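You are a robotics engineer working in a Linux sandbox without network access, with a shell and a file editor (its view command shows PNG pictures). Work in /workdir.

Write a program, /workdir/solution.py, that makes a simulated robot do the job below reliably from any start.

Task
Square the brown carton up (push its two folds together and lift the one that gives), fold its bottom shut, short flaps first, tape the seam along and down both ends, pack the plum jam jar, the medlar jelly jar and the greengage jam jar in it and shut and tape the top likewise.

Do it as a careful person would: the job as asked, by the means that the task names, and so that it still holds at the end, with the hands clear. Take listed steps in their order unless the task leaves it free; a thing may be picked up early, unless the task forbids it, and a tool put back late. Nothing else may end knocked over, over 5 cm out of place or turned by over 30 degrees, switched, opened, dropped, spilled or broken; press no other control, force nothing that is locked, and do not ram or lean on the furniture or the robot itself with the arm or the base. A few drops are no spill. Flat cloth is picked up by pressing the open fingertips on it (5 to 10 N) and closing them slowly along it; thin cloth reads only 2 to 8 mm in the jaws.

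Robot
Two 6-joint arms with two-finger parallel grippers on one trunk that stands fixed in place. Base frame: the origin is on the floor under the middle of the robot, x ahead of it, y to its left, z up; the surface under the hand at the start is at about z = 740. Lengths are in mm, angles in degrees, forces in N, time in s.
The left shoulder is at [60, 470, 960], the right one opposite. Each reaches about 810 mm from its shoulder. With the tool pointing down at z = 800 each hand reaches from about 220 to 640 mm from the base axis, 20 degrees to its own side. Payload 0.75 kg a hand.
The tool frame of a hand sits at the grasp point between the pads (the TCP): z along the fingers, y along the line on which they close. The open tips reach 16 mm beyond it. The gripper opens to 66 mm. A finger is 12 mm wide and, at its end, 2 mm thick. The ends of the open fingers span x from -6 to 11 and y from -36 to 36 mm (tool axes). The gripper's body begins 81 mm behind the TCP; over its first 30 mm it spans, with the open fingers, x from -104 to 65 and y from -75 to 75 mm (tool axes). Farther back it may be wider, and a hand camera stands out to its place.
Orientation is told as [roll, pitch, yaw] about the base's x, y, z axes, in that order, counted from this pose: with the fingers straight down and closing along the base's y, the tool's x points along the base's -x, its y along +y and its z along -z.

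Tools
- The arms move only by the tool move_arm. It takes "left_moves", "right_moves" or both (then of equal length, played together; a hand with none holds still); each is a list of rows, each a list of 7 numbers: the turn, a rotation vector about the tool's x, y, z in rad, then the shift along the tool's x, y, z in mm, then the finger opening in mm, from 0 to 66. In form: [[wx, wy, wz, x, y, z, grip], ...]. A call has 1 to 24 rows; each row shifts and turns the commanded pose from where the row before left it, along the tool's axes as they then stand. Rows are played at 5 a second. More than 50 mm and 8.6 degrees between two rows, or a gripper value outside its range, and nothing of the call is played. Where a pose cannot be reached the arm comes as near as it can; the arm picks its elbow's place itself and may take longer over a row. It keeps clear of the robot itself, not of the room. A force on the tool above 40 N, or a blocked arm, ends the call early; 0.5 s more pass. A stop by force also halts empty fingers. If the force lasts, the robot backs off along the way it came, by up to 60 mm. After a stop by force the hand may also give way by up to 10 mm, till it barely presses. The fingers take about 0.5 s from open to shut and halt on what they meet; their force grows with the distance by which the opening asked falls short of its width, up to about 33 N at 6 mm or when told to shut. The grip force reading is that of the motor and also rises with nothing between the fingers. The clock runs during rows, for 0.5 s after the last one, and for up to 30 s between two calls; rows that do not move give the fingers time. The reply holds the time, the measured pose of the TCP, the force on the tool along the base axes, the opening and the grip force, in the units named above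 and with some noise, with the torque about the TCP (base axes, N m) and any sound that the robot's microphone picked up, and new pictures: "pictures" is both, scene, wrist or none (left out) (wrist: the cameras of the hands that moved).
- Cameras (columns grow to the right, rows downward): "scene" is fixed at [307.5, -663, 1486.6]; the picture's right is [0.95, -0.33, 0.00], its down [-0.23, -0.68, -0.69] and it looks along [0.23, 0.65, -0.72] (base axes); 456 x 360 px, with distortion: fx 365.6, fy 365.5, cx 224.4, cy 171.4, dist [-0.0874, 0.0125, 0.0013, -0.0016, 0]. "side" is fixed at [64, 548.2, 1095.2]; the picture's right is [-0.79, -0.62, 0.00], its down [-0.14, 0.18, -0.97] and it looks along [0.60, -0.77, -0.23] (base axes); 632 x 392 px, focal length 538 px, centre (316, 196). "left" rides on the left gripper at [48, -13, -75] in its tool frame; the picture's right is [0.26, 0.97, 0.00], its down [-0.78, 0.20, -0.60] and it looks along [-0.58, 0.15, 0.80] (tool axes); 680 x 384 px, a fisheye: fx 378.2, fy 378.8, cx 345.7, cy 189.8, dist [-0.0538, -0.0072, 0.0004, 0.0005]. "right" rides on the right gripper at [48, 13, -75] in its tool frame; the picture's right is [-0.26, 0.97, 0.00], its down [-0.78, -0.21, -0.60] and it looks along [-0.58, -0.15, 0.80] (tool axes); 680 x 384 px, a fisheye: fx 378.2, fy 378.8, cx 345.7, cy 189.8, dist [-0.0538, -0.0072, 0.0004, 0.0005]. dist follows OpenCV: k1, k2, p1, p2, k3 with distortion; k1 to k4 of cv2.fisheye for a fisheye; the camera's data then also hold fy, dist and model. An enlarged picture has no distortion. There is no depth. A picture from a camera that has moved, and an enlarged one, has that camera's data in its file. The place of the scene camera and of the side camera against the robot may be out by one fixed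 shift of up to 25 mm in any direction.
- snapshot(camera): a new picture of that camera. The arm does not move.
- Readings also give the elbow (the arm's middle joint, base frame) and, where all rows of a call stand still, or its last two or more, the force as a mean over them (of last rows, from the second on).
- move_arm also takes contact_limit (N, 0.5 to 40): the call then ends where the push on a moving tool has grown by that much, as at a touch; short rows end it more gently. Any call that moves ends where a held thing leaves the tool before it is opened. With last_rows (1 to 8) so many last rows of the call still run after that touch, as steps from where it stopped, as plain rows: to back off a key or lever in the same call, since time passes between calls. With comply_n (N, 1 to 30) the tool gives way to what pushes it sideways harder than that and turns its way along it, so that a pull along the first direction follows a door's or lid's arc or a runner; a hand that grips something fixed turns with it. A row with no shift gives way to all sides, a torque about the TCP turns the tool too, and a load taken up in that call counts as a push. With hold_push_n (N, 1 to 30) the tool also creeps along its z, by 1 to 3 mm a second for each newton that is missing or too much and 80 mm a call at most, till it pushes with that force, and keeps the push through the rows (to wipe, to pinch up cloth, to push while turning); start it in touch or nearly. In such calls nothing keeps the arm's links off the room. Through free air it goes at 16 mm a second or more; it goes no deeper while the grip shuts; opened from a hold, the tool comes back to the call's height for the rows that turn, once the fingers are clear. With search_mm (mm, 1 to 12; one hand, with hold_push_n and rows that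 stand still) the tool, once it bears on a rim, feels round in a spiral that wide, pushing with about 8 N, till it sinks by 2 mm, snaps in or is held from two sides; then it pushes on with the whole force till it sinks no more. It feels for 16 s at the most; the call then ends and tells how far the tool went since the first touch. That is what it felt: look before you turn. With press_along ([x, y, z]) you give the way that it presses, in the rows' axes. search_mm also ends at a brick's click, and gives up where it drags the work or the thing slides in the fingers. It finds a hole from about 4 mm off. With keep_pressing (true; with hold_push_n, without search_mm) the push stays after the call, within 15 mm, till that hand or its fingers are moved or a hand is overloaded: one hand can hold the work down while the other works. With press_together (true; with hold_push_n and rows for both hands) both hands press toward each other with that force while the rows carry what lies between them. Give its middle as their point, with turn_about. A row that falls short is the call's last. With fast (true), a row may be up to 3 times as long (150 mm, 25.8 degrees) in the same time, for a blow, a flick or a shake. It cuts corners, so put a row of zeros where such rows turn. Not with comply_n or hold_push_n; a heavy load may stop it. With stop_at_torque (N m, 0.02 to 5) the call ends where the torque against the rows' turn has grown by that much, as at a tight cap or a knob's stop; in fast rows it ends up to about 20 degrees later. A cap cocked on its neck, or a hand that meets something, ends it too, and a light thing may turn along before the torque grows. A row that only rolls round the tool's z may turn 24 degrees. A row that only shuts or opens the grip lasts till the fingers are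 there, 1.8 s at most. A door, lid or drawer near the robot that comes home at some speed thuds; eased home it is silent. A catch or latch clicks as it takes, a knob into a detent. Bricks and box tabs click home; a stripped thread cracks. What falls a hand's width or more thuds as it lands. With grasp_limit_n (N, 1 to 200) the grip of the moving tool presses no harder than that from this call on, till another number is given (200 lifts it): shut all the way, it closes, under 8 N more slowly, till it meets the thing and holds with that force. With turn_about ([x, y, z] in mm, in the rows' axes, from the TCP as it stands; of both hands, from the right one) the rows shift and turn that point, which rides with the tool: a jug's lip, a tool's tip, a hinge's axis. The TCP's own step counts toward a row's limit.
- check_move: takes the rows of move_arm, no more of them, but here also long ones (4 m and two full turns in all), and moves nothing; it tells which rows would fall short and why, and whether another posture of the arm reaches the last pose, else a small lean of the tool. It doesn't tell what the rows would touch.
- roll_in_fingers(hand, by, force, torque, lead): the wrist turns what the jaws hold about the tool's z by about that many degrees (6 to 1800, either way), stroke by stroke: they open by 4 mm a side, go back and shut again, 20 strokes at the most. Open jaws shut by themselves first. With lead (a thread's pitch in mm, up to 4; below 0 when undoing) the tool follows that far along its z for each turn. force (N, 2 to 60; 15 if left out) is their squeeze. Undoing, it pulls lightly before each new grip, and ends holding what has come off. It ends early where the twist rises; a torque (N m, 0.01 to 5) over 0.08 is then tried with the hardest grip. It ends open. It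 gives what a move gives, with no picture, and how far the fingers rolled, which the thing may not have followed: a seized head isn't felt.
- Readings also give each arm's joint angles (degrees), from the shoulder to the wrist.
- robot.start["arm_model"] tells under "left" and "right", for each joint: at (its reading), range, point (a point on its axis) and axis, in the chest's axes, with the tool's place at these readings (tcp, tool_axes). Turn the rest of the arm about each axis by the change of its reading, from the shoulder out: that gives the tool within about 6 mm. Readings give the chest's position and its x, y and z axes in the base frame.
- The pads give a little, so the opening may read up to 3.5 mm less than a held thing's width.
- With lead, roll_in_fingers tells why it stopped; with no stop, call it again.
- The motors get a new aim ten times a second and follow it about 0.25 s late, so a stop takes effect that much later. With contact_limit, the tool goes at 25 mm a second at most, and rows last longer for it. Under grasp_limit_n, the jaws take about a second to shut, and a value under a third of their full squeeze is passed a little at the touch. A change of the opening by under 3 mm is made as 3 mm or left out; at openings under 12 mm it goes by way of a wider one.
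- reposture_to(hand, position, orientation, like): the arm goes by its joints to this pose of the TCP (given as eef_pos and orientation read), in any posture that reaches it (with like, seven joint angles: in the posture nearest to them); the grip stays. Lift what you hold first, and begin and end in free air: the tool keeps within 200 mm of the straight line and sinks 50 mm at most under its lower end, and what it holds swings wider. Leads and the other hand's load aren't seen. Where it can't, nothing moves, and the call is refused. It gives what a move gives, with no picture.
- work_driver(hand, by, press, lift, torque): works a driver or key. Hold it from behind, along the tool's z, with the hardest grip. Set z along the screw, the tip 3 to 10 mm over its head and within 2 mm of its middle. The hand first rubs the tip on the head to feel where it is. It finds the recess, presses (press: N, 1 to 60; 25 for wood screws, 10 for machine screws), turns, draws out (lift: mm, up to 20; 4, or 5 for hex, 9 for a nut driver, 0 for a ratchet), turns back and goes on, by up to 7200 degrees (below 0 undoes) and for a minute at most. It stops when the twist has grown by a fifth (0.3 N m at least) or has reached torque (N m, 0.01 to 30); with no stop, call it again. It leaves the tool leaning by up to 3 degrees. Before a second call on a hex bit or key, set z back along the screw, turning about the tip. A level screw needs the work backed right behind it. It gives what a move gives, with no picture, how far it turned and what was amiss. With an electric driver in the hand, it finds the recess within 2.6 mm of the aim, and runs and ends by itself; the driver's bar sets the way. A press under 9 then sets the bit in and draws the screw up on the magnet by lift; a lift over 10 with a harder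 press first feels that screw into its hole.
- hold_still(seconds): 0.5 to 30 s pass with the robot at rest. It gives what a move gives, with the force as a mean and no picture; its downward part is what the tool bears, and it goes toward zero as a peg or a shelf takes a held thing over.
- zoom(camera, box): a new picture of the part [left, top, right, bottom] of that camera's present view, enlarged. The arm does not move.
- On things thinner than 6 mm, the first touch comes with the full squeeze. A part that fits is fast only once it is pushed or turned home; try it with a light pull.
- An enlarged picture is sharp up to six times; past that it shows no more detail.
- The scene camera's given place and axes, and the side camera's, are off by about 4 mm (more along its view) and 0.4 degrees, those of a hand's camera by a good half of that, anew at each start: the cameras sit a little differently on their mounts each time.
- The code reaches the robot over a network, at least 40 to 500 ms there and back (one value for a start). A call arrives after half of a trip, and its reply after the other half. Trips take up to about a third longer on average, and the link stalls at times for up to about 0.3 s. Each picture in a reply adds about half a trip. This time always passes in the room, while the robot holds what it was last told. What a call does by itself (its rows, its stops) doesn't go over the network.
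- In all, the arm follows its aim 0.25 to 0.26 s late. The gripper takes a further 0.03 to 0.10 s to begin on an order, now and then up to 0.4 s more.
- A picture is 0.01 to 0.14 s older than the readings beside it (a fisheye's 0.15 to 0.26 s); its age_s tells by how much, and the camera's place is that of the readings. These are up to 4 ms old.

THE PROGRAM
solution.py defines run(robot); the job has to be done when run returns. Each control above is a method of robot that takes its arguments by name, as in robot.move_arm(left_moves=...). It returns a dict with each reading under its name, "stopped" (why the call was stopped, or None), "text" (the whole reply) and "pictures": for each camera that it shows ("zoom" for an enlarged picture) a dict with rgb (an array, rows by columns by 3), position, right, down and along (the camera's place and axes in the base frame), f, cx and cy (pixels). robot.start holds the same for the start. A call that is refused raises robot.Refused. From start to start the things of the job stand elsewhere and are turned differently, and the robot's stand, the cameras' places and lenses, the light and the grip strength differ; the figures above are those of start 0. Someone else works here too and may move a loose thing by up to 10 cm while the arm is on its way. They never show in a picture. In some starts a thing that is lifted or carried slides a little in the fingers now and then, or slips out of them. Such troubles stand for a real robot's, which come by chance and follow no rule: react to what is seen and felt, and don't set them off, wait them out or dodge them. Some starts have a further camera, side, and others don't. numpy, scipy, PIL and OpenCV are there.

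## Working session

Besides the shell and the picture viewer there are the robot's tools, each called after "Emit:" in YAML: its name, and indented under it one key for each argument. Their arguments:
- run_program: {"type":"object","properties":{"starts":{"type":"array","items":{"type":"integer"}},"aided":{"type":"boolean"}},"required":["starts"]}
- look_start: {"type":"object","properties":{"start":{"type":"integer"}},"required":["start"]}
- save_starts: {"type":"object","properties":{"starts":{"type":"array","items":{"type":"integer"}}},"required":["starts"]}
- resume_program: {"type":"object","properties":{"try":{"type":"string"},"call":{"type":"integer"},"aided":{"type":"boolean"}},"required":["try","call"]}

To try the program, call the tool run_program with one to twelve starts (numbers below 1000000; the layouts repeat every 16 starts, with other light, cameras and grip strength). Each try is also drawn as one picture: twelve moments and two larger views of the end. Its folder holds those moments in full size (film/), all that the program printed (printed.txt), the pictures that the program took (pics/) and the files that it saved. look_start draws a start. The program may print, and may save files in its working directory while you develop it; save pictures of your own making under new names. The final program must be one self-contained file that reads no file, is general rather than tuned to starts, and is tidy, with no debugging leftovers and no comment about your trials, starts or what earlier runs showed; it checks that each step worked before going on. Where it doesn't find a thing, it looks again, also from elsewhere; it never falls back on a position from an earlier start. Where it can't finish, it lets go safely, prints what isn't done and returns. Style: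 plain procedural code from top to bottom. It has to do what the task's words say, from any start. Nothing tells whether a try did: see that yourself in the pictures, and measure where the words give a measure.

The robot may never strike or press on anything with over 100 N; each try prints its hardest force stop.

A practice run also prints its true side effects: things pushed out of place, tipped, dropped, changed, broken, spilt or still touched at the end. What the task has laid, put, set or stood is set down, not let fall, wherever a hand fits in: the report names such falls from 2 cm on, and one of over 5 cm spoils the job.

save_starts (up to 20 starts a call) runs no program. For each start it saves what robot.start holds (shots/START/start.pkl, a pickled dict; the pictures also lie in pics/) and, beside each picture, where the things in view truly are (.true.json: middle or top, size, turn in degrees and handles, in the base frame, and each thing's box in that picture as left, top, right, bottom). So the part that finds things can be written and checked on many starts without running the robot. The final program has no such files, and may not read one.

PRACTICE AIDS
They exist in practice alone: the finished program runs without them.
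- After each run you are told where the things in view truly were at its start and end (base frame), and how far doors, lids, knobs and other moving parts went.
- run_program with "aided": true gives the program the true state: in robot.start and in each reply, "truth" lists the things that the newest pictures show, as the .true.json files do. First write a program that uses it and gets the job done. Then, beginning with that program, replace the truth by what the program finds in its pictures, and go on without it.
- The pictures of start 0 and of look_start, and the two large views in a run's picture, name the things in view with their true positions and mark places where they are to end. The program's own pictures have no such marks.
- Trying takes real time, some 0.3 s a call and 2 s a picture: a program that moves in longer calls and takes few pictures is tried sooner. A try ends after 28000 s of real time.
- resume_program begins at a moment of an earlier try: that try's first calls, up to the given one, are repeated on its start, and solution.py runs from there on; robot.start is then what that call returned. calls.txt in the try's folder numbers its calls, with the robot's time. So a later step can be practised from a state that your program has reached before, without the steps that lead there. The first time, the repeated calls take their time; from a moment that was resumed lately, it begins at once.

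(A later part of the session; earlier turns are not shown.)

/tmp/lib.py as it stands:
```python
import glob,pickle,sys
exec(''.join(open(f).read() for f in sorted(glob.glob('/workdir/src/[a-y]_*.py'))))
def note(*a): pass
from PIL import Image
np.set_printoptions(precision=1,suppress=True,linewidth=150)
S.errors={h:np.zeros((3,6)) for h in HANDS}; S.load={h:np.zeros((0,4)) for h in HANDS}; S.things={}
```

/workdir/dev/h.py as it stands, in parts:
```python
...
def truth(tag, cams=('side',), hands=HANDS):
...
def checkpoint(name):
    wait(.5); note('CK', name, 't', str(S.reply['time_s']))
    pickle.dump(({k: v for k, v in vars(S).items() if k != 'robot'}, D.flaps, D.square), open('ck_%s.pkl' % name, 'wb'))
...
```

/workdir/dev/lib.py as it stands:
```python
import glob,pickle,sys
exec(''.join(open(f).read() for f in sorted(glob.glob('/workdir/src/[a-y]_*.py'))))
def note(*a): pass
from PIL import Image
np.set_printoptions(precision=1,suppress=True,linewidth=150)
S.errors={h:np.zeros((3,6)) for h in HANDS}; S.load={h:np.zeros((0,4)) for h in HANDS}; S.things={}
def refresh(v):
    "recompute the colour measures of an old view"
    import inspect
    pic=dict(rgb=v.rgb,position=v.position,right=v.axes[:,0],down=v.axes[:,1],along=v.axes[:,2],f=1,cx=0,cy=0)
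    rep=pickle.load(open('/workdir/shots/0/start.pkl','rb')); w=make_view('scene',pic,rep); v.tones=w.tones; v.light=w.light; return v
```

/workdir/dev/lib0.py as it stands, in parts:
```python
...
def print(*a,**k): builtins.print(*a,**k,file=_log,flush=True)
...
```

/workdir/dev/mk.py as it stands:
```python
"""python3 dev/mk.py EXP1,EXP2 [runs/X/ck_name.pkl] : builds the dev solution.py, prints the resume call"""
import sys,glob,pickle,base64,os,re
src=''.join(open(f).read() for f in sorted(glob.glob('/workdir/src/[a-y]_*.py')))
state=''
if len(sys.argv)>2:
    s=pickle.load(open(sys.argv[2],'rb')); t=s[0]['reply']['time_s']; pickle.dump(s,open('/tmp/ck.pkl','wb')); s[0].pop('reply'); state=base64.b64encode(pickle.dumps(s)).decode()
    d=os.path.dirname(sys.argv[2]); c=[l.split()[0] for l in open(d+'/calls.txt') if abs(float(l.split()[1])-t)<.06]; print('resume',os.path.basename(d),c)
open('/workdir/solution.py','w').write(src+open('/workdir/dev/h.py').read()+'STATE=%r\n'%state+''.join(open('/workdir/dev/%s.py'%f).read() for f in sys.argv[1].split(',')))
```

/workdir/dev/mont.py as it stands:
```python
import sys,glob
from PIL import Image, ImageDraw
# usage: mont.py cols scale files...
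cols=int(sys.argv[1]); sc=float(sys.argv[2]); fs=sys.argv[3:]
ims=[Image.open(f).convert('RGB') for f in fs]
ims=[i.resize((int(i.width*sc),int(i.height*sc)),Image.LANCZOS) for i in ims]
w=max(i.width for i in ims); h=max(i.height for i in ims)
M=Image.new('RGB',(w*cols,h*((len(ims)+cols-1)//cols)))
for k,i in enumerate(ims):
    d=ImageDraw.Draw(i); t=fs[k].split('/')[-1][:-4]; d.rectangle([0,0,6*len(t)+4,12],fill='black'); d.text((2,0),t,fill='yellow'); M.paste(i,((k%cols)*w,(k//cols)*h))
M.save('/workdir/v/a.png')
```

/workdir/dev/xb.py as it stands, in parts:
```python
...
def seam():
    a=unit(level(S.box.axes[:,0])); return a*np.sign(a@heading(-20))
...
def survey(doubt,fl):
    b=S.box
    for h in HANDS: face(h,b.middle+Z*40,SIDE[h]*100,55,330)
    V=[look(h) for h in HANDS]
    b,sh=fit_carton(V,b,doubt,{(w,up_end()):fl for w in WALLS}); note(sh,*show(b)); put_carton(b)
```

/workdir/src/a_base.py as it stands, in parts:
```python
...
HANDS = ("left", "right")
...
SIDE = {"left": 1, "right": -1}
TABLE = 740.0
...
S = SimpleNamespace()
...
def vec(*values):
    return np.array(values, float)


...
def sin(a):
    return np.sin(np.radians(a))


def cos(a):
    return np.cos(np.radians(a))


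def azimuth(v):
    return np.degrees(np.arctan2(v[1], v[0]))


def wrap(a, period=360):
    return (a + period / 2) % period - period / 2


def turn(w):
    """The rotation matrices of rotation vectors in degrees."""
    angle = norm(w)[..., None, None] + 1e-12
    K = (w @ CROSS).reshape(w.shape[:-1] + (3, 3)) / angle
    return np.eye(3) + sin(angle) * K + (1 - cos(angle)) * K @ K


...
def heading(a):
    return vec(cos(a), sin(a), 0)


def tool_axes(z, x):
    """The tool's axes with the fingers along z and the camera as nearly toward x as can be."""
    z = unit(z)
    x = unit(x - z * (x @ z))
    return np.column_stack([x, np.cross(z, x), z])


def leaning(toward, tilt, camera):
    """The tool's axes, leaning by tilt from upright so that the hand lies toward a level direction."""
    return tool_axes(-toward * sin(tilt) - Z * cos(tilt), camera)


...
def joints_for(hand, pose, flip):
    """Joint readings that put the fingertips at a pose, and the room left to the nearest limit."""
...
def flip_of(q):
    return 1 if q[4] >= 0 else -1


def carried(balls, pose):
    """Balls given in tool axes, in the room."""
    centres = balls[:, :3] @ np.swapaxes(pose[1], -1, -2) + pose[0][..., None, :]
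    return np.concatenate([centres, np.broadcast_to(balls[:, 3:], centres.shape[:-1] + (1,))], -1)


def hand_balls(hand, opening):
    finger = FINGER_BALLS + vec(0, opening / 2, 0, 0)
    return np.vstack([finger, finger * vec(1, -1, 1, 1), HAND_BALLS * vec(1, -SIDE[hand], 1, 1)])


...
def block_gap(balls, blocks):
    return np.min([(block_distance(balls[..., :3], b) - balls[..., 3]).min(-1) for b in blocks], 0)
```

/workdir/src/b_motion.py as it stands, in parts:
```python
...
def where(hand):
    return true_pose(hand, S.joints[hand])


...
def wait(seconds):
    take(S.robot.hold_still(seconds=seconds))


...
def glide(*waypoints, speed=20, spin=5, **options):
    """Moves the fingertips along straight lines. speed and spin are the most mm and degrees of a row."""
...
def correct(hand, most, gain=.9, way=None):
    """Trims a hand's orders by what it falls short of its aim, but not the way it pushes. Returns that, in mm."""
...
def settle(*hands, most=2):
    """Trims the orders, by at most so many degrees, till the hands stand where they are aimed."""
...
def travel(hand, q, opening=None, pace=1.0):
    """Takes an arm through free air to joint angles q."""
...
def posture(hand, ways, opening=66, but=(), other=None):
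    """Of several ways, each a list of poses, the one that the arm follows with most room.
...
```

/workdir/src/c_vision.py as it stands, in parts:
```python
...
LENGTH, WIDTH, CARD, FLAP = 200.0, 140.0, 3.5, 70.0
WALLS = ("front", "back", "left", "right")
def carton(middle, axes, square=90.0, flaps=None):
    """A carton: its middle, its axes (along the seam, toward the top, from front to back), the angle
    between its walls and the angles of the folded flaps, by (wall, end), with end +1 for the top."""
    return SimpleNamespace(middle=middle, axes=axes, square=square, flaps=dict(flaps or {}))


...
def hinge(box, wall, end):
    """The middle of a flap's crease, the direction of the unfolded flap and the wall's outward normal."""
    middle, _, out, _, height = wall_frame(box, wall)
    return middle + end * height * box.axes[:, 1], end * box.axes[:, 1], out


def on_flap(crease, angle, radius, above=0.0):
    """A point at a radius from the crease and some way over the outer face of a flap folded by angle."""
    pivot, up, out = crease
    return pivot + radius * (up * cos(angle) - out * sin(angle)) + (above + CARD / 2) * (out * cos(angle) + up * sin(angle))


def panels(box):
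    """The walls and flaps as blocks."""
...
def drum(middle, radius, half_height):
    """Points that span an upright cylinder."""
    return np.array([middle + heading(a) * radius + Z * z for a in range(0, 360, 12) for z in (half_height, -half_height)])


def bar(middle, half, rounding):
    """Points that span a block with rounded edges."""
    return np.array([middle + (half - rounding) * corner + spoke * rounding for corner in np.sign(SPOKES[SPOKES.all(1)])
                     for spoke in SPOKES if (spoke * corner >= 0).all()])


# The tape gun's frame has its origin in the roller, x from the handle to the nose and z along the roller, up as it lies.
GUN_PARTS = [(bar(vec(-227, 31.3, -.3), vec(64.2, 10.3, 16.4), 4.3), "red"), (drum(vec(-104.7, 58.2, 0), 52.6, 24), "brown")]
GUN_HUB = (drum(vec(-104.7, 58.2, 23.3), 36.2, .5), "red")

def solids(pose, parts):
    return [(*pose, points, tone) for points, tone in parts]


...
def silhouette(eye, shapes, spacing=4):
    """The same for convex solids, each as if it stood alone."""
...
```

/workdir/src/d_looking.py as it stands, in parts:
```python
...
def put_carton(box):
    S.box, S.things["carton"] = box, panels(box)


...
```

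```bash
cd /workdir; python3 - <<'E'
s=open('src/c_vision.py').read()
a=s.index("GUN_PARTS ="); b=s.index("def solids")
s=s[:a]+'''GUN_PARTS = [(bar(vec(-226.5, 31.9, .5), vec(63.7, 10.5, 15.8), 4.2), "red"), (drum(vec(-104.4, 57.1, 0), 53.8, 24.2), "brown")]
GUN_HUB = (drum(vec(-104.4, 57.1, 24), 36.6, .5), "red")


'''+s[b:]
open('src/c_vision.py','w').write(s)
E
cat > dev/x15.py <<'E'
def turn_over(target,ya):
    b=S.box; a=seam(); o=np.cross(Z,a); G0=b.middle-Z*22; G1=vec(*target,TABLE+49.75+22); dy=wrap(ya-azimuth(a))
    def pose(h,c,ang,yaw,cam,gap=0):
        W=turn(Z*yaw); out=W@o*SIDE[h]; up=W@turn(o*ang)@Z; lean=35*cos(ang)
        return c+out*(WIDTH/2+CARD+6*abs(sin(lean))+gap),tool_axes(-out*cos(lean)-up*sin(lean),up*cam)
    def path(d): return [(G0,0,0)]+[(np.r_[(G0+(G1-G0)*t)[:2],905],d*180*t,dy*t) for t in np.linspace(0,1,13)]+[(G1+Z*8,d*180,dy)]
    best=[]
    for d in(1,-1):
        try: best.append((d,{h:posture(h,[[pose(h,*w,cam) for w in path(d)] for cam in(1,-1)],but=['carton'],other=np.array([[0,0,0,1.]])) for h in HANDS}))
        except Trouble as e: note(d,e)
    d,ps=best[DIR if len(best)>1 else 0]; cam={h:(1,-1)[ps[h][0]] for h in HANDS}
    def both(w,gap=0,F=0): return {h:(pose(h,*w,cam[h],gap),66,-turn(Z*w[2])@o*SIDE[h]*F) for h in HANDS}
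    W=path(d)
    for h in HANDS: travel(h,joints_for(h,pose(h,*W[0],cam[h],30),flip_of(ps[h][1]))[0],66)
    glide(both(W[0],6)); settle(*HANDS); glide(both(W[0],0,1),both(W[0],0,8),speed=3); truth('squeeze')
    for k,w in enumerate(W[1:]):
        glide(both(w,0,8),speed=10,spin=4)
        for h in HANDS: correct(h,2,.6)
        if k%3==0: truth('t%d'%k)
    glide(both((G1-Z*2,*W[-1][1:]),0,8),speed=3); truth('down')
    S.trim={h:np.zeros(6) for h in HANDS}
    glide(both((G1,*W[-1][1:]),0,0),both((G1+Z*5,*W[-1][1:]),30),speed=6); truth('free')
    R=turn(Z*dy)@turn(o*180); put_carton(carton(G1-Z*22,R@b.axes,90,{(w,-1):90 for w in WALLS}))
DIR=0
def experiment():
    S.box.flaps.update({(w,-1):90 for w in WALLS}); put_carton(S.box)
    turn_over((380,-90),-25); survey(10,6); checkpoint('upright')
E
python3 dev/mk.py xb,xg,x15 runs/051_start4/ck_taped.pkl; python3 dev/fake.py
```

```text
resume 051_start4 ['352']
posture left 17.9 0 (40 46 78 -111 -59 -113)
posture right 33 0 (32 13.7 144 -48 -41 -156)
posture left 11.3 0 (40 46 78 69 54 67)
posture right 34 1 (33 13 144 -49 -40 25)
1 C (380 -90 790) yaw 155 up (-0 1 57) sq 90 fb:90 bb:90 lb:90 rb:90
CK upright t 573.5
```

Emit:
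resume_program:
  try: "051_start4"
  call: 352
  aided: true

```text
start 4: the program ran to its end; ended at 667 s after 51 calls; force stops 4, the hardest at 44 N; side effects: none; picture: runs/056_start4/film.png
truly, at the start (base frame, mm): brown carton middle [395.0, 4.0, 742.0], turned -79.0 degrees; plum jam jar middle [576.0, 185.0, 772.0], turned -12.0 degrees; brown carton inside top [353.0, -4.0, 813.0], turned -79.0 degrees; medlar jelly jar middle [343.0, 278.0, 772.0], turned -140.0 degrees; greengage jam jar middle [433.0, 246.0, 772.0], turned 154.0 degrees; brown carton left bottom flap middle [310.0, 18.0, 748.0], turned to 0.0 degrees (shut 90.0, open 0.0); brown carton front bottom flap middle [312.0, -12.0, 742.0], turned to 0.0 degrees (shut 90.0, open 0.0); brown carton left wall middle [389.0, 33.0, 748.0], turned to 2.0 degrees (shut 90.0, open 0.0); brown carton back bottom flap middle [339.0, -149.0, 751.0], turned to 0.0 degrees (shut 90.0, open 0.0); brown carton back wall middle [421.0, -134.0, 751.0], turned to 178.0 degrees (shut 90.0, open 0.0); brown carton left top flap middle [467.0, 49.0, 748.0], turned to 0.0 degrees (shut 90.0, open 0.0); brown carton front top flap middle [477.0, 20.0, 742.0], turned to 0.0 degrees (shut 90.0, open 0.0); brown carton right bottom flap middle [348.0, -178.0, 744.0], turned to -0.0 degrees (shut 90.0, open 0.0); brown carton right wall middle [427.0, -163.0, 744.0], turned to 2.0 degrees (shut 90.0, open 0.0); brown carton back top flap middle [503.0, -118.0, 751.0], turned to 0.0 degrees (shut 90.0, open 0.0); brown carton right top flap middle [505.0, -148.0, 744.0], turned to -0.0 degrees (shut 90.0, open 0.0)
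truly, at the end (base frame, mm): brown carton middle [345.0, -117.0, 859.0], turned -27.0 degrees; plum jam jar middle [588.0, 198.0, 772.0], turned -12.0 degrees; brown carton inside top [377.0, -53.0, 901.0], turned -27.0 degrees; medlar jelly jar middle [343.0, 278.0, 772.0], turned -140.0 degrees; greengage jam jar middle [422.0, 259.0, 772.0], turned 161.0 degrees; brown carton back bottom flap middle [399.0, -23.0, 907.0], turned to 90.2 degrees (shut 90.0, open 0.0); brown carton left bottom flap middle [320.0, -25.0, 903.0], turned to 89.9 degrees (shut 90.0, open 0.0); brown carton back wall middle [415.0, 9.0, 859.0], turned to 92.5 degrees (shut 90.0, open 0.0); brown carton front bottom flap middle [361.0, -85.0, 907.0], turned to 90.2 degrees (shut 90.0, open 0.0); brown carton left wall middle [289.0, -8.0, 859.0], turned to 87.5 degrees (shut 90.0, open 0.0); brown carton right bottom flap middle [439.0, -83.0, 903.0], turned to 89.9 degrees (shut 90.0, open 0.0); brown carton right wall middle [471.0, -100.0, 859.0], turned to 87.5 degrees (shut 90.0, open 0.0); brown carton back top flap middle [415.0, 9.0, 775.0], turned to 0.0 degrees (shut 90.0, open 0.0); brown carton left top flap middle [289.0, -8.0, 779.0], turned to 0.0 degrees (shut 90.0, open 0.0); brown carton front top flap middle [345.0, -116.0, 775.0], turned to 0.5 degrees (shut 90.0, open 0.0); brown carton right top flap middle [471.0, -100.0, 779.0], turned to -0.0 degrees (shut 90.0, open 0.0)
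truly, parts that move: brown carton left bottom flap turns from 90 (shut) to 0 (open) degrees: 0 at the start, 0 to 90 on the way, 89.9 at the end; brown carton front bottom flap turns from 90 (shut) to 0 (open) degrees: 0 at the start, 0 to 90.3 on the way, 90.2 at the end; brown carton left wall turns from 90 (shut) to 0 (open) degrees: 2 at the start, 2 to 87.6 on the way, 87.5 at the end; brown carton back bottom flap turns from 90 (shut) to 0 (open) degrees: 0 at the start, 0 to 90.3 on the way, 90.2 at the end; brown carton back wall turns from 90 (shut) to 0 (open) degrees: 178 at the start, 92.4 to 178 on the way, 92.5 at the end; brown carton left top flap turns from 90 (shut) to 0 (open) degrees: 0 at the start, 0 to 0 on the way, 0 at the end; brown carton front top flap turns from 90 (shut) to 0 (open) degrees: 0 at the start, -9 to 3 on the way, 0.5 at the end; brown carton right bottom flap turns from 90 (shut) to 0 (open) degrees: -0 at the start, -0 to 90 on the way, 89.9 at the end
```

```bash
cd /workdir; cat runs/056_start4/log.txt | cut -c1-170; python3 dev/mont.py 4 0.55 runs/056_start4/0*.png
```

```text
posture left 17.9 0 (40 46 78 -111 -59 -113)
posture right 33 0 (32 13.7 144 -48 -41 -156)
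posture left 11.3 0 (40 46 78 69 54 67)
posture right 34 1 (33 13 144 -49 -40 25)
squeeze C (360 -96 859) yaw -21 up (0 0 -57) sq 88 fb:90 bb:90 lb:90 rb:90 L (3 2 -0) (0 12 1) 66 R (1 -0 -1) (-5 -10 0) 66
t0 C (360 -97 860) yaw -21 up (-1 -1 -57) sq 88 fb:90 bb:90 lb:90 rb:90 L (2 2 -8) (4 8 -4) 66 R (1 1 1) (-3 -8 -3) 66
t3 C (366 -82 858) yaw -23 up (-0 0 -57) sq 88 fb:90 bb:90 lb:90 rb:90 ft:-9 bt:10 L (13 7 23) (-5 20 20) 62 R (11 7 21) (-9 -13 36) 61
STOP stopped in row 3 (right hand): the force on the tool passed its limit at 40 N (the readings are from after the stop); the commanded pose is now the measured one
t6 C (360 -87 859) yaw -20 up (-0 0 -57) sq 88 fb:90 bb:90 lb:90 rb:90 L (6 2 17) (11 4 0) 65 R (5 -1 3) (-0 -8 5) 65
t9 C (343 -76 865) yaw -23 up (-2 -5 -57) sq 88 fb:90 bb:90 lb:90 rb:90 L (-3 2 -6) (8 5 -5) 66 R (-0 1 0) (-3 -8 -5) 66
t12 C (343 -68 859) yaw -25 up (-0 0 -57) sq 88 fb:90 bb:90 lb:90 rb:90 L (-5 -5 10) (-2 10 2) 66 R (1 5 5) (-6 -8 2) 66
STOP stopped in row 5 (right hand): the force on the tool passed its limit at 44 N (the readings are from after the stop); the commanded pose is now the measured one
STOP stopped in row 15 (left hand): the force on the tool passed its limit at 40 N (the readings are from after the stop); the commanded pose is now the measured one
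down C (355 -70 859) yaw -26 up (-0 -0 -57) sq 88 fb:90 bb:90 lb:90 rb:90 bt:-4 L (0 0 0) (-2 2 2) 66 R (0 0 0) (1 0 -2) 66
STOP stopped in row 5 (left hand): the force on the tool passed its limit at 40 N (the readings are from after the stop); the commanded pose is now the measured one
free C (355 -71 859) yaw -26 up (-0 -0 -57) sq 88 fb:90 bb:90 lb:90 rb:90 bt:-4 L (0 0 0) (1 1 2) 66 R (0 0 0) (1 0 -1) 66
0.76 C (376 -55 790) yaw 153 up (-1 1 57) sq 93 fb:90 bb:90 lb:90 rb:90 ft:-3
CK upright t 666.5
```

View /workdir/v/a.png

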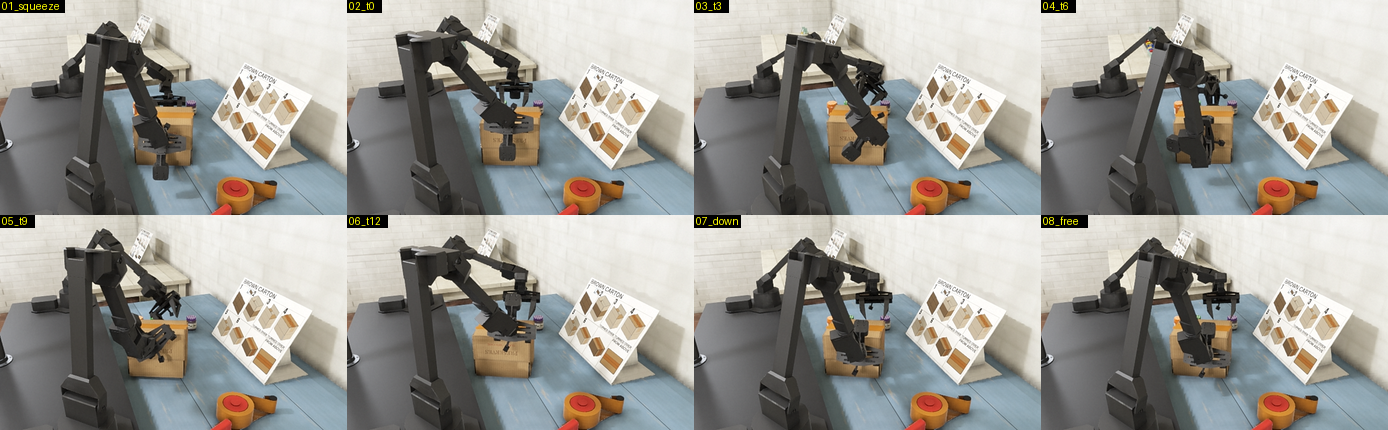

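```bash
cd /workdir
cat > dev/x16.py <<'E'
def experiment():
    b=S.box; a=seam(); o=np.cross(Z,a); G0=b.middle+Z*5
    def pose(h,z,lean,gap=0):
        out=o*SIDE[h]
        return G0+Z*z+out*(WIDTH/2+CARD+6*abs(sin(lean))+gap),tool_axes(-out*cos(lean)-Z*sin(lean),-Z)
    for h in HANDS:
        i,q=posture(h,[[pose(h,0,l,g) for l,g in((0,30),(0,0),(35,0))]],but=['carton']); travel(h,q,66)
    for lean,F,op in((0,8,66),(0,16,66),(12,12,66),(35,16,66),(0,12,0)):
        both=lambda z,gap=0,F=0:{h:(pose(h,z,lean,gap),op,-o*SIDE[h]*F) for h in HANDS}
        S.trim={h:np.zeros(6) for h in HANDS}
        glide(both(0,8)); settle(*HANDS); glide(both(0,0,1),both(0,0,F),speed=3); z0=[where(h)[0][2] for h in HANDS]
        glide(both(25,0,F),speed=3); note(lean,F,op,[where(h)[0][2]-z for h,z in zip(HANDS,z0)]); truth('up'); wait(3); truth('later')
        glide(both(0,0,F),both(0,0,0),both(0,8),speed=3)
E
python3 dev/mk.py xb,xg,x16 runs/051_start4/ck_taped.pkl; python3 dev/fake.py | grep -v "^[0-9]"
```

```text
resume 051_start4 ['352']
posture left 24 0 (33 55 82 -79 -84 40)
posture right 28 0 (21 36 150 -45 -96 -1.8)
```

Emit:
resume_program:
  try: "051_start4"
  call: 352
  aided: true

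```text
start 4: the program ran to its end; ended at 680 s after 52 calls; force stops 0; side effects: none; picture: runs/057_start4/film.png
truly, at the start (base frame, mm): brown carton middle [395.0, 4.0, 742.0], turned -79.0 degrees; plum jam jar middle [576.0, 185.0, 772.0], turned -12.0 degrees; brown carton inside top [353.0, -4.0, 813.0], turned -79.0 degrees; medlar jelly jar middle [343.0, 278.0, 772.0], turned -140.0 degrees; greengage jam jar middle [433.0, 246.0, 772.0], turned 154.0 degrees; brown carton left bottom flap middle [310.0, 18.0, 748.0], turned to 0.0 degrees (shut 90.0, open 0.0); brown carton front bottom flap middle [312.0, -12.0, 742.0], turned to 0.0 degrees (shut 90.0, open 0.0); brown carton left wall middle [389.0, 33.0, 748.0], turned to 2.0 degrees (shut 90.0, open 0.0); brown carton back bottom flap middle [339.0, -149.0, 751.0], turned to 0.0 degrees (shut 90.0, open 0.0); brown carton back wall middle [421.0, -134.0, 751.0], turned to 178.0 degrees (shut 90.0, open 0.0); brown carton left top flap middle [467.0, 49.0, 748.0], turned to 0.0 degrees (shut 90.0, open 0.0); brown carton front top flap middle [477.0, 20.0, 742.0], turned to 0.0 degrees (shut 90.0, open 0.0); brown carton right bottom flap middle [348.0, -178.0, 744.0], turned to -0.0 degrees (shut 90.0, open 0.0); brown carton right wall middle [427.0, -163.0, 744.0], turned to 2.0 degrees (shut 90.0, open 0.0); brown carton back top flap middle [503.0, -118.0, 751.0], turned to 0.0 degrees (shut 90.0, open 0.0); brown carton right top flap middle [505.0, -148.0, 744.0], turned to -0.0 degrees (shut 90.0, open 0.0)
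truly, at the end (base frame, mm): brown carton middle [336.0, -165.0, 859.0], turned -22.0 degrees; plum jam jar middle [588.0, 198.0, 772.0], turned -12.0 degrees; brown carton inside top [363.0, -98.0, 901.0], turned -22.0 degrees; medlar jelly jar middle [343.0, 278.0, 772.0], turned -140.0 degrees; greengage jam jar middle [422.0, 259.0, 772.0], turned 161.0 degrees; brown carton back wall middle [396.0, -34.0, 859.0], turned to 92.5 degrees (shut 90.0, open 0.0); brown carton front bottom flap middle [350.0, -132.0, 907.0], turned to 90.1 degrees (shut 90.0, open 0.0); brown carton back bottom flap middle [382.0, -67.0, 907.0], turned to 90.2 degrees (shut 90.0, open 0.0); brown carton back top flap middle [396.0, -34.0, 775.0], turned to -0.2 degrees (shut 90.0, open 0.0); brown carton front top flap middle [336.0, -165.0, 775.0], turned to 0.4 degrees (shut 90.0, open 0.0); brown carton left bottom flap middle [304.0, -76.0, 903.0], turned to 89.8 degrees (shut 90.0, open 0.0); brown carton right bottom flap middle [428.0, -123.0, 903.0], turned to 89.8 degrees (shut 90.0, open 0.0); brown carton left wall middle [272.0, -61.0, 859.0], turned to 87.5 degrees (shut 90.0, open 0.0); brown carton right wall middle [460.0, -138.0, 859.0], turned to 87.5 degrees (shut 90.0, open 0.0); brown carton left top flap middle [272.0, -61.0, 779.0], turned to 0.0 degrees (shut 90.0, open 0.0); brown carton right top flap middle [460.0, -138.0, 779.0], turned to -0.0 degrees (shut 90.0, open 0.0)
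truly, parts that move: brown carton left bottom flap turns from 90 (shut) to 0 (open) degrees: 0 at the start, 0 to 90 on the way, 89.8 at the end; brown carton front bottom flap turns from 90 (shut) to 0 (open) degrees: 0 at the start, 0 to 90.3 on the way, 90.1 at the end; brown carton left wall turns from 90 (shut) to 0 (open) degrees: 2 at the start, 2 to 87.6 on the way, 87.5 at the end; brown carton back bottom flap turns from 90 (shut) to 0 (open) degrees: 0 at the start, 0 to 90.3 on the way, 90.2 at the end; brown carton back wall turns from 90 (shut) to 0 (open) degrees: 178 at the start, 92.4 to 178 on the way, 92.5 at the end; brown carton left top flap turns from 90 (shut) to 0 (open) degrees: 0 at the start, 0 to 0 on the way, 0 at the end; brown carton front top flap turns from 90 (shut) to 0 (open) degrees: 0 at the start, 0 to 1 on the way, 0.4 at the end; brown carton right bottom flap turns from 90 (shut) to 0 (open) degrees: -0 at the start, -0 to 90 on the way, 89.8 at the end
```

```bash
cd /workdir; cat runs/057_start4/log.txt | sed 's/ sq.*rb:90//' | cut -c1-170; grep -n "^def run" -A12 runs/018_start4/solution.py | tail -3 | cut -c1-100
```

```text
posture left 24 0 (33 55 82 -79 -84 40)
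posture right 28 0 (21 36 150 -45 -96 -1.8)
0 8 66 (16.9 23)
up C (359 -97 879) yaw -21 up (-1 -2 -57) L (0 1 -8) (9 5 -4) 66 R (1 -1 -2) (-3 -8 -7) 66
later C (358 -98 879) yaw -21 up (-1 -2 -57) L (-0 1 -7) (7 4 -4) 66 R (-0 -1 -2) (-2 -7 -6) 66
0 16 66 (20 24)
up C (361 -97 881) yaw -21 up (-1 -1 -57) L (1 2 -1) (12 13 -5) 66 R (0 1 -1) (-4 -16 -7) 66
later C (360 -97 882) yaw -21 up (-1 -1 -57) L (1 2 1) (11 13 -4) 66 R (-1 1 -1) (-4 -16 -6) 66
12 12 66 (19.1 23)
up C (362 -98 880) yaw -21 up (-1 -1 -57) L (0 1 -2) (11 8 -4) 66 R (1 0 1) (-2 -10 -5) 66
later C (361 -98 881) yaw -21 up (-1 -1 -57) L (0 1 -1) (9 7 -4) 66 R (1 0 1) (-0 -10 -4) 66
35 16 66 (20 25)
up C (364 -99 859) yaw -21 up (-0 -0 -57) L (-1 1 -2) (6 13 -4) 66 R (1 0 0) (-4 -15 -5) 66
later C (365 -98 859) yaw -21 up (-0 -0 -57) L (-0 1 -1) (7 16 -3) 66 R (1 1 1) (-6 -17 -2) 66
0 12 0 (15.3 23)
up C (365 -99 878) yaw -21 up (-1 -3 -57) L (-0 1 -10) (9 9 -5) 0 R (0 -1 -2) (-3 -10 -7) 0
later C (364 -100 879) yaw -21 up (-1 -3 -57) L (-0 2 -9) (9 8 -4) 0 R (-0 -1 -2) (-3 -11 -6) 0
268-    init(robot)
269-    C,R,al=state('s',('scene','side'))
270-    turn_box(C,-unit(R[:,0]*A(1,1,0)),103.5,90,A(380,-20,858),[(u,w) for u in(-118,118) for w in
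```

```bash
cd /workdir
sed -i 's/lean=35\*cos/lean=10*cos/; s/Z\*22/Z*16/g; s/49.75+22/49.75+16/; s/for cam in(1,-1)\]/for cam in(1,)]/; s/,0,8)/,0,10)/g; s/R@b.axes,90/R@b.axes,b.square/' dev/x15.py; python3 dev/mk.py xb,xg,x15 runs/051_start4/ck_taped.pkl; python3 dev/fake.py
```

```text
resume 051_start4 ['352']
posture left 12.1 0 (37 55 80 -84 -74 -136)
1 the right arm cannot reach
posture left 14.5 0 (37 55 80 96 69 44)
-1 the right arm cannot reach
Traceback (most recent call last):
  File "solution.py", line 909, in run
  File "solution.py", line 993, in experiment
  File "solution.py", line 977, in turn_over
IndexError: list index out of range
```

```bash
cd /workdir; cat > /tmp/t26.py <<'E'
exec(open('/workdir/dev/lib.py').read())
def mk(G0,ya0,G1,ya1):
    a=heading(ya0); o=np.cross(Z,a); dy=ya1-ya0
    def pose(h,c,ang,yaw,cam,gap=0):
        W=turn(Z*yaw); out=W@o*SIDE[h]; up=W@turn(o*ang)@Z; lean=10*cos(ang)
        return c+out*(WIDTH/2+CARD+6*abs(sin(lean))+gap),tool_axes(-out*cos(lean)-up*sin(lean),up*cam)
    def path(d): return [(G0,0,0)]+[(np.r_[(G0+(G1-G0)*t)[:2],905],d*180*t,dy*t) for t in np.linspace(0,1,13)]+[(G1+Z*8,d*180,dy)]
    return pose,path
pose,path=mk(vec(355,-95,843),-21,vec(380,-90,806),-25)
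for h in HANDS:
  for d in(1,-1):
    for f in(1,-1):
        Q=[joints_for(h,pose(h,*w,1),f) for w in path(d)]
        print(h,d,f,np.round(Q[0][0]),np.round(Q[7][0]),np.round(Q[-1][0]),round(min(q[1] for q in Q)))
E
python3 /tmp/t26.py
```

```text
left 1 1 [37. 55. 79. 94. 72. 47.] [ 35.  53.  75.  98.  80. 141.] [  34.   64.   64.   88.   77. -127.] 2
left 1 -1 [  37.   55.   79.  -86.  -72. -133.] [ 35.  53.  75. -82. -80. -39.] [ 34.  64.  64. -92. -77.  53.] 6
left -1 1 [37. 55. 79. 94. 72. 47.] [ 35.  54.  73.  97.  80. -38.] [  34.   64.   64.   88.   77. -127.] 6
left -1 -1 [  37.   55.   79.  -86.  -72. -133.] [ 35.  54.  73. -83. -80. 142.] [ 34.  64.  64. -92. -77.  53.] -2
right 1 1 [ 29.  33. 146. 140.  79.   1.] [ 30.  26. 147. 143.  84.  94.] [ 31.  39. 141. 146.  81. 180.] -5
right 1 -1 [  29.   33.  146.  -40.  -79. -179.] [ 30.  26. 147. -37. -84. -86.] [ 31.  39. 141. -34. -81.  -0.] -4
right -1 1 [ 29.  33. 146. 140.  79.   1.] [ 29.  26. 146. 142.  84. -85.] [ 31.  39. 141. 146.  81. 180.] -5
right -1 -1 [  29.   33.  146.  -40.  -79. -179.] [ 29.  26. 146. -38. -84.  95.] [ 31.  39. 141. -34. -81.  -0.] -4
```

```bash
cd /workdir; python3 - <<'E'
s=open('dev/x15.py').read()
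s=s.replace("up=W@turn(o*ang)@Z; lean=10*cos(ang)","up=W@turn(o*(ang+cam))@Z; lean=10*cos(ang)").replace("up*cam)","up)").replace("for cam in(1,)]","for cam in(0,18,-18)]").replace("(1,-1)[ps[h][0]]","(0,18,-18)[ps[h][0]]").replace("(380,-90),-25","(375,-85),-22")
open('dev/x15.py','w').write(s)
E
python3 dev/mk.py xb,xg,x15 runs/051_start4/ck_taped.pkl; python3 dev/fake.py
```

```text
resume 051_start4 ['352']
posture left 20 2 (37 53 83 -81 -72 -156)
posture right 33 1 (25 34 145 -44 -81 -158)
posture left 23 2 (37 53 83 99 67 24)
posture right 36 1 (25 34 145 136 77 22)
1 C (375 -85 790) yaw 158 up (-0 1 57) sq 88 fb:90 bb:90 lb:90 rb:90
CK upright t 573.5
```

Emit:
resume_program:
  try: "051_start4"
  call: 352
  aided: true

```text
start 4: the program ran to its end; ended at 656 s after 47 calls; force stops 0; side effects: none; picture: runs/058_start4/film.png
truly, at the start (base frame, mm): brown carton middle [395.0, 4.0, 742.0], turned -79.0 degrees; plum jam jar middle [576.0, 185.0, 772.0], turned -12.0 degrees; brown carton inside top [353.0, -4.0, 813.0], turned -79.0 degrees; medlar jelly jar middle [343.0, 278.0, 772.0], turned -140.0 degrees; greengage jam jar middle [433.0, 246.0, 772.0], turned 154.0 degrees; brown carton left bottom flap middle [310.0, 18.0, 748.0], turned to 0.0 degrees (shut 90.0, open 0.0); brown carton front bottom flap middle [312.0, -12.0, 742.0], turned to 0.0 degrees (shut 90.0, open 0.0); brown carton left wall middle [389.0, 33.0, 748.0], turned to 2.0 degrees (shut 90.0, open 0.0); brown carton back bottom flap middle [339.0, -149.0, 751.0], turned to 0.0 degrees (shut 90.0, open 0.0); brown carton back wall middle [421.0, -134.0, 751.0], turned to 178.0 degrees (shut 90.0, open 0.0); brown carton left top flap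 middle [467.0, 49.0, 748.0], turned to 0.0 degrees (shut 90.0, open 0.0); brown carton front top flap middle [477.0, 20.0, 742.0], turned to 0.0 degrees (shut 90.0, open 0.0); brown carton right bottom flap middle [348.0, -178.0, 744.0], turned to -0.0 degrees (shut 90.0, open 0.0); brown carton right wall middle [427.0, -163.0, 744.0], turned to 2.0 degrees (shut 90.0, open 0.0); brown carton back top flap middle [503.0, -118.0, 751.0], turned to 0.0 degrees (shut 90.0, open 0.0); brown carton right top flap middle [505.0, -148.0, 744.0], turned to -0.0 degrees (shut 90.0, open 0.0)
truly, at the end (base frame, mm): brown carton middle [360.0, -153.0, 790.0], turned 158.0 degrees; plum jam jar middle [588.0, 198.0, 772.0], turned -12.0 degrees; medlar jelly jar middle [343.0, 278.0, 772.0], turned -140.0 degrees; greengage jam jar middle [422.0, 259.0, 772.0], turned 161.0 degrees; brown carton front top flap middle [361.0, -152.0, 874.0], turned to 0.9 degrees (shut 90.0, open 0.0); brown carton back top flap middle [409.0, -18.0, 874.0], turned to 0.8 degrees (shut 90.0, open 0.0); brown carton right top flap middle [290.0, -47.0, 870.0], turned to -0.0 degrees (shut 90.0, open 0.0); brown carton left top flap middle [479.0, -123.0, 870.0], turned to 0.0 degrees (shut 90.0, open 0.0); brown carton back wall middle [409.0, -18.0, 790.0], turned to 92.4 degrees (shut 90.0, open 0.0); brown carton right wall middle [290.0, -47.0, 790.0], turned to 87.6 degrees (shut 90.0, open 0.0); brown carton left wall middle [479.0, -123.0, 790.0], turned to 87.6 degrees (shut 90.0, open 0.0); brown carton back bottom flap middle [396.0, -51.0, 742.0], turned to 90.2 degrees (shut 90.0, open 0.0); brown carton right bottom flap middle [324.0, -59.0, 746.0], turned to 89.9 degrees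 (shut 90.0, open 0.0); brown carton front bottom flap middle [374.0, -120.0, 742.0], turned to 90.2 degrees (shut 90.0, open 0.0); brown carton left bottom flap middle [446.0, -111.0, 746.0], turned to 89.9 degrees (shut 90.0, open 0.0); red tape gun middle [449.0, -447.0, 769.0], turned 11.0 degrees
truly, parts that move: brown carton left bottom flap turns from 90 (shut) to 0 (open) degrees: 0 at the start, 0 to 90 on the way, 89.9 at the end; brown carton front bottom flap turns from 90 (shut) to 0 (open) degrees: 0 at the start, 0 to 90.3 on the way, 90.2 at the end; brown carton left wall turns from 90 (shut) to 0 (open) degrees: 2 at the start, 2 to 87.6 on the way, 87.6 at the end; brown carton back bottom flap turns from 90 (shut) to 0 (open) degrees: 0 at the start, 0 to 90.3 on the way, 90.2 at the end; brown carton back wall turns from 90 (shut) to 0 (open) degrees: 178 at the start, 92.4 to 178 on the way, 92.4 at the end; brown carton left top flap turns from 90 (shut) to 0 (open) degrees: 0 at the start, 0 to 0 on the way, 0 at the end; brown carton front top flap turns from 90 (shut) to 0 (open) degrees: 0 at the start, 0 to 1 on the way, 0.9 at the end; brown carton right bottom flap turns from 90 (shut) to 0 (open) degrees: -0 at the start, -0 to 90 on the way, 89.9 at the end
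```

```bash
cd /workdir; cat runs/058_start4/log.txt | sed 's/ fb.*rb:90//' | cut -c1-170; python3 dev/mont.py 4 0.55 runs/058_start4/0*.png
```

```text
posture left 20 2 (37 53 83 -81 -72 -156)
posture right 33 1 (25 34 145 -44 -81 -158)
posture left 23 2 (37 53 83 99 67 24)
posture right 36 1 (25 34 145 136 77 22)
squeeze C (361 -97 860) yaw -21 up (-0 -1 -57) sq 88 L (4 1 1) (0 13 -0) 66 R (1 0 2) (-5 -12 -1) 66
t0 C (359 -97 919) yaw -21 up (-1 -0 -57) sq 88 L (2 0 -1) (9 6 -3) 66 R (-1 -0 -2) (-1 -8 -8) 66
t3 C (376 -97 917) yaw -21 up (-39 14 -40) sq 88 L (2 2 0) (-0 12 1) 66 R (0 1 2) (-7 -10 3) 66
t6 C (386 -96 901) yaw 178 up (-54 20 1) sq 88 L (-0 2 -5) (9 4 -4) 66 R (0 -0 -2) (-1 -7 -5) 66
t9 C (387 -92 892) yaw 158 up (-37 15 41) sq 88 L (-2 1 -1) (9 6 -5) 66 R (-1 -1 0) (-5 -11 -5) 66
t12 C (384 -85 891) yaw 158 up (0 -2 57) sq 88 L (-1 0 7) (-2 14 0) 66 R (0 -1 2) (-6 -13 3) 66
down C (384 -85 790) yaw 158 up (0 -0 57) sq 88 L (1 2 3) (-2 17 4) 66 R (2 0 4) (-8 -14 10) 66
free C (385 -85 790) yaw 158 up (-0 0 57) sq 88 L (-2 1 -10) (5 -3 -4) 66 R (-3 -1 -6) (1 0 -5) 66
0.93 C (380 -87 792) yaw 158 up (-1 0 57) sq 87
CK upright t 655.9
```

View /workdir/v/a.png

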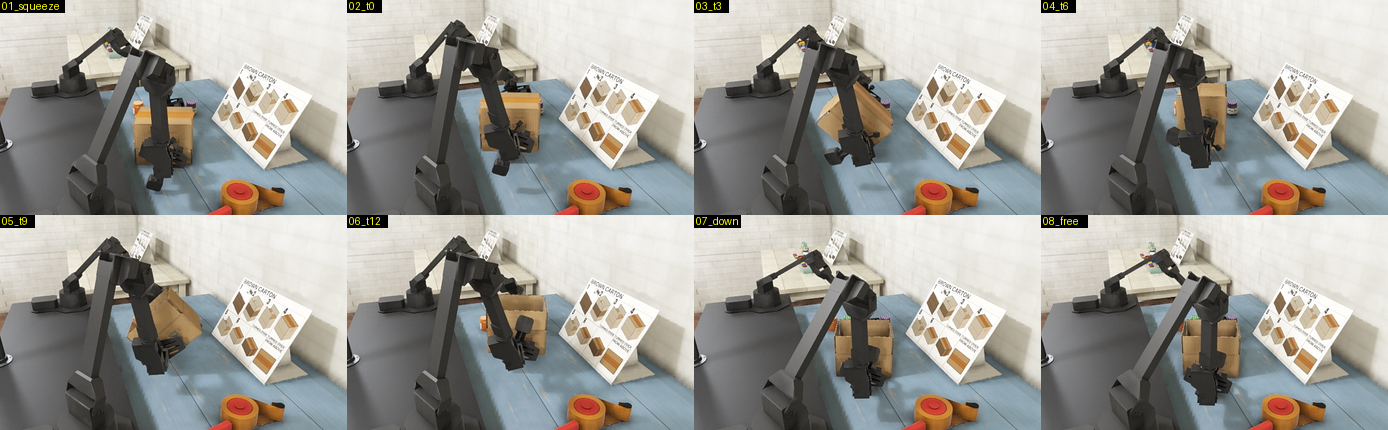

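```bash
cd /workdir
cat > /tmp/t27.py <<'E'
exec(open('/workdir/dev/lib.py').read())
def G(q): return 6.2*sin(q[1]+11)+5*sin(q[1]+q[2])
for name,c,ya,end,amax in (('top',vec(380,-87,790),-22,1,105),('bottom',vec(355,-90,858),-22,-1,131),('top420',vec(410,-100,790),-30,1,105)):
    a=heading(ya); o=np.cross(Z,a); box=carton(c,np.column_stack([a,Z*end,np.cross(a,Z*end)]))
    P=panels(box); longs=[P[1 if end>0 else 2],P[4 if end>0 else 5]]
    for h,wall,out in(('right','right',a),('left','left',-a)):
        H=hinge(box,wall,end); res=[]
        for sw in(0,20,40,60,-20,-40):
            for t in(10,20,30,40):
                for cam in(1,-1):
                    d=heading(azimuth(out)-sw); R=leaning(d,t,o*cam)
                    poses=[(on_flap(H,an,r,ab)-o*cam*8,R) for an,r,ab in((0,52,15),(45,50,0),(90,48,0),(amax,46,0))]
                    Q=[joints_for(h,p,1) for p in poses]; room=min(q[1] for q in Q)
                    gap=min(block_gap(carried(hand_balls(h,0),p),longs) for p in poses)
                    if room>3 and gap>0: res.append((sw,t,cam,round(room),round(gap),round(Q[0][0][1])))
        print(name,h,[r for r in res if h=='right' or r[1]>=30 and r[0] in(0,20)])
E
python3 /tmp/t27.py
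```

```text
top right [(0, 10, 1, 23, 13, 47), (0, 10, -1, 16, 14, 53), (0, 20, 1, 15, 12, 54), (20, 10, 1, 27, 19, 43), (20, 10, -1, 22, 8, 48), (20, 20, 1, 24, 11, 46), (20, 20, -1, 18, 2, 52), (20, 30, 1, 20, 6, 50), (20, 40, 1, 15, 13, 55), (40, 10, 1, 27, 17, 40), (40, 10, -1, 26, 3, 44), (40, 20, 1, 30, 8, 40), (40, 30, 1, 29, 4, 41), (60, 10, 1, 27, 15, 37), (60, 20, 1, 36, 8, 34), (-20, 10, 1, 20, 7, 50), (-20, 10, -1, 5, 20, 58), (-40, 10, 1, 17, 2, 52)]
top left [(0, 30, 1, 25, 17, 33), (0, 30, -1, 15, 12, 30), (0, 40, 1, 27, 24, 31), (20, 30, -1, 22, 6, 25), (20, 40, 1, 23, 5, 25)]
bottom right [(0, 10, 1, 23, 8, 39), (0, 10, -1, 17, 8, 46), (0, 20, 1, 18, 7, 46), (20, 10, 1, 24, 2, 36), (20, 10, -1, 25, 7, 41), (20, 20, -1, 22, 1, 44), (20, 30, 1, 27, 6, 42), (20, 40, 1, 23, 15, 45), (40, 10, -1, 32, 2, 37), (40, 30, 1, 35, 1, 32), (-20, 10, 1, 21, 7, 42), (-20, 10, -1, 7, 2, 51), (-40, 10, 1, 18, 2, 45)]
bottom left [(0, 30, 1, 31, 14, 29), (0, 30, -1, 18, 13, 25), (0, 40, 1, 33, 24, 27), (20, 30, -1, 24, 6, 20), (20, 40, 1, 29, 5, 20), (20, 40, -1, 7, 15, 17)]
top420 right [(0, 10, 1, 21, 13, 46), (0, 10, -1, 16, 14, 53), (0, 20, 1, 17, 12, 53), (20, 10, 1, 22, 19, 43), (20, 10, -1, 22, 8, 48), (20, 20, 1, 25, 11, 45), (20, 20, -1, 19, 2, 51), (20, 30, 1, 22, 6, 48), (20, 40, 1, 18, 13, 52), (40, 10, 1, 22, 17, 39), (40, 10, -1, 26, 3, 44), (40, 20, 1, 30, 8, 39), (40, 30, 1, 31, 4, 39), (60, 10, 1, 22, 15, 37), (60, 20, 1, 31, 8, 33), (-20, 10, 1, 20, 7, 50), (-20, 10, -1, 5, 20, 59), (-40, 10, 1, 17, 2, 52)]
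top420 left [(0, 30, 1, 24, 17, 32), (0, 30, -1, 26, 12, 29), (0, 40, 1, 26, 24, 30), (0, 40, -1, 11, 14, 27), (20, 30, -1, 29, 6, 26), (20, 40, 1, 17, 5, 25), (20, 40, -1, 15, 13, 23)]
```

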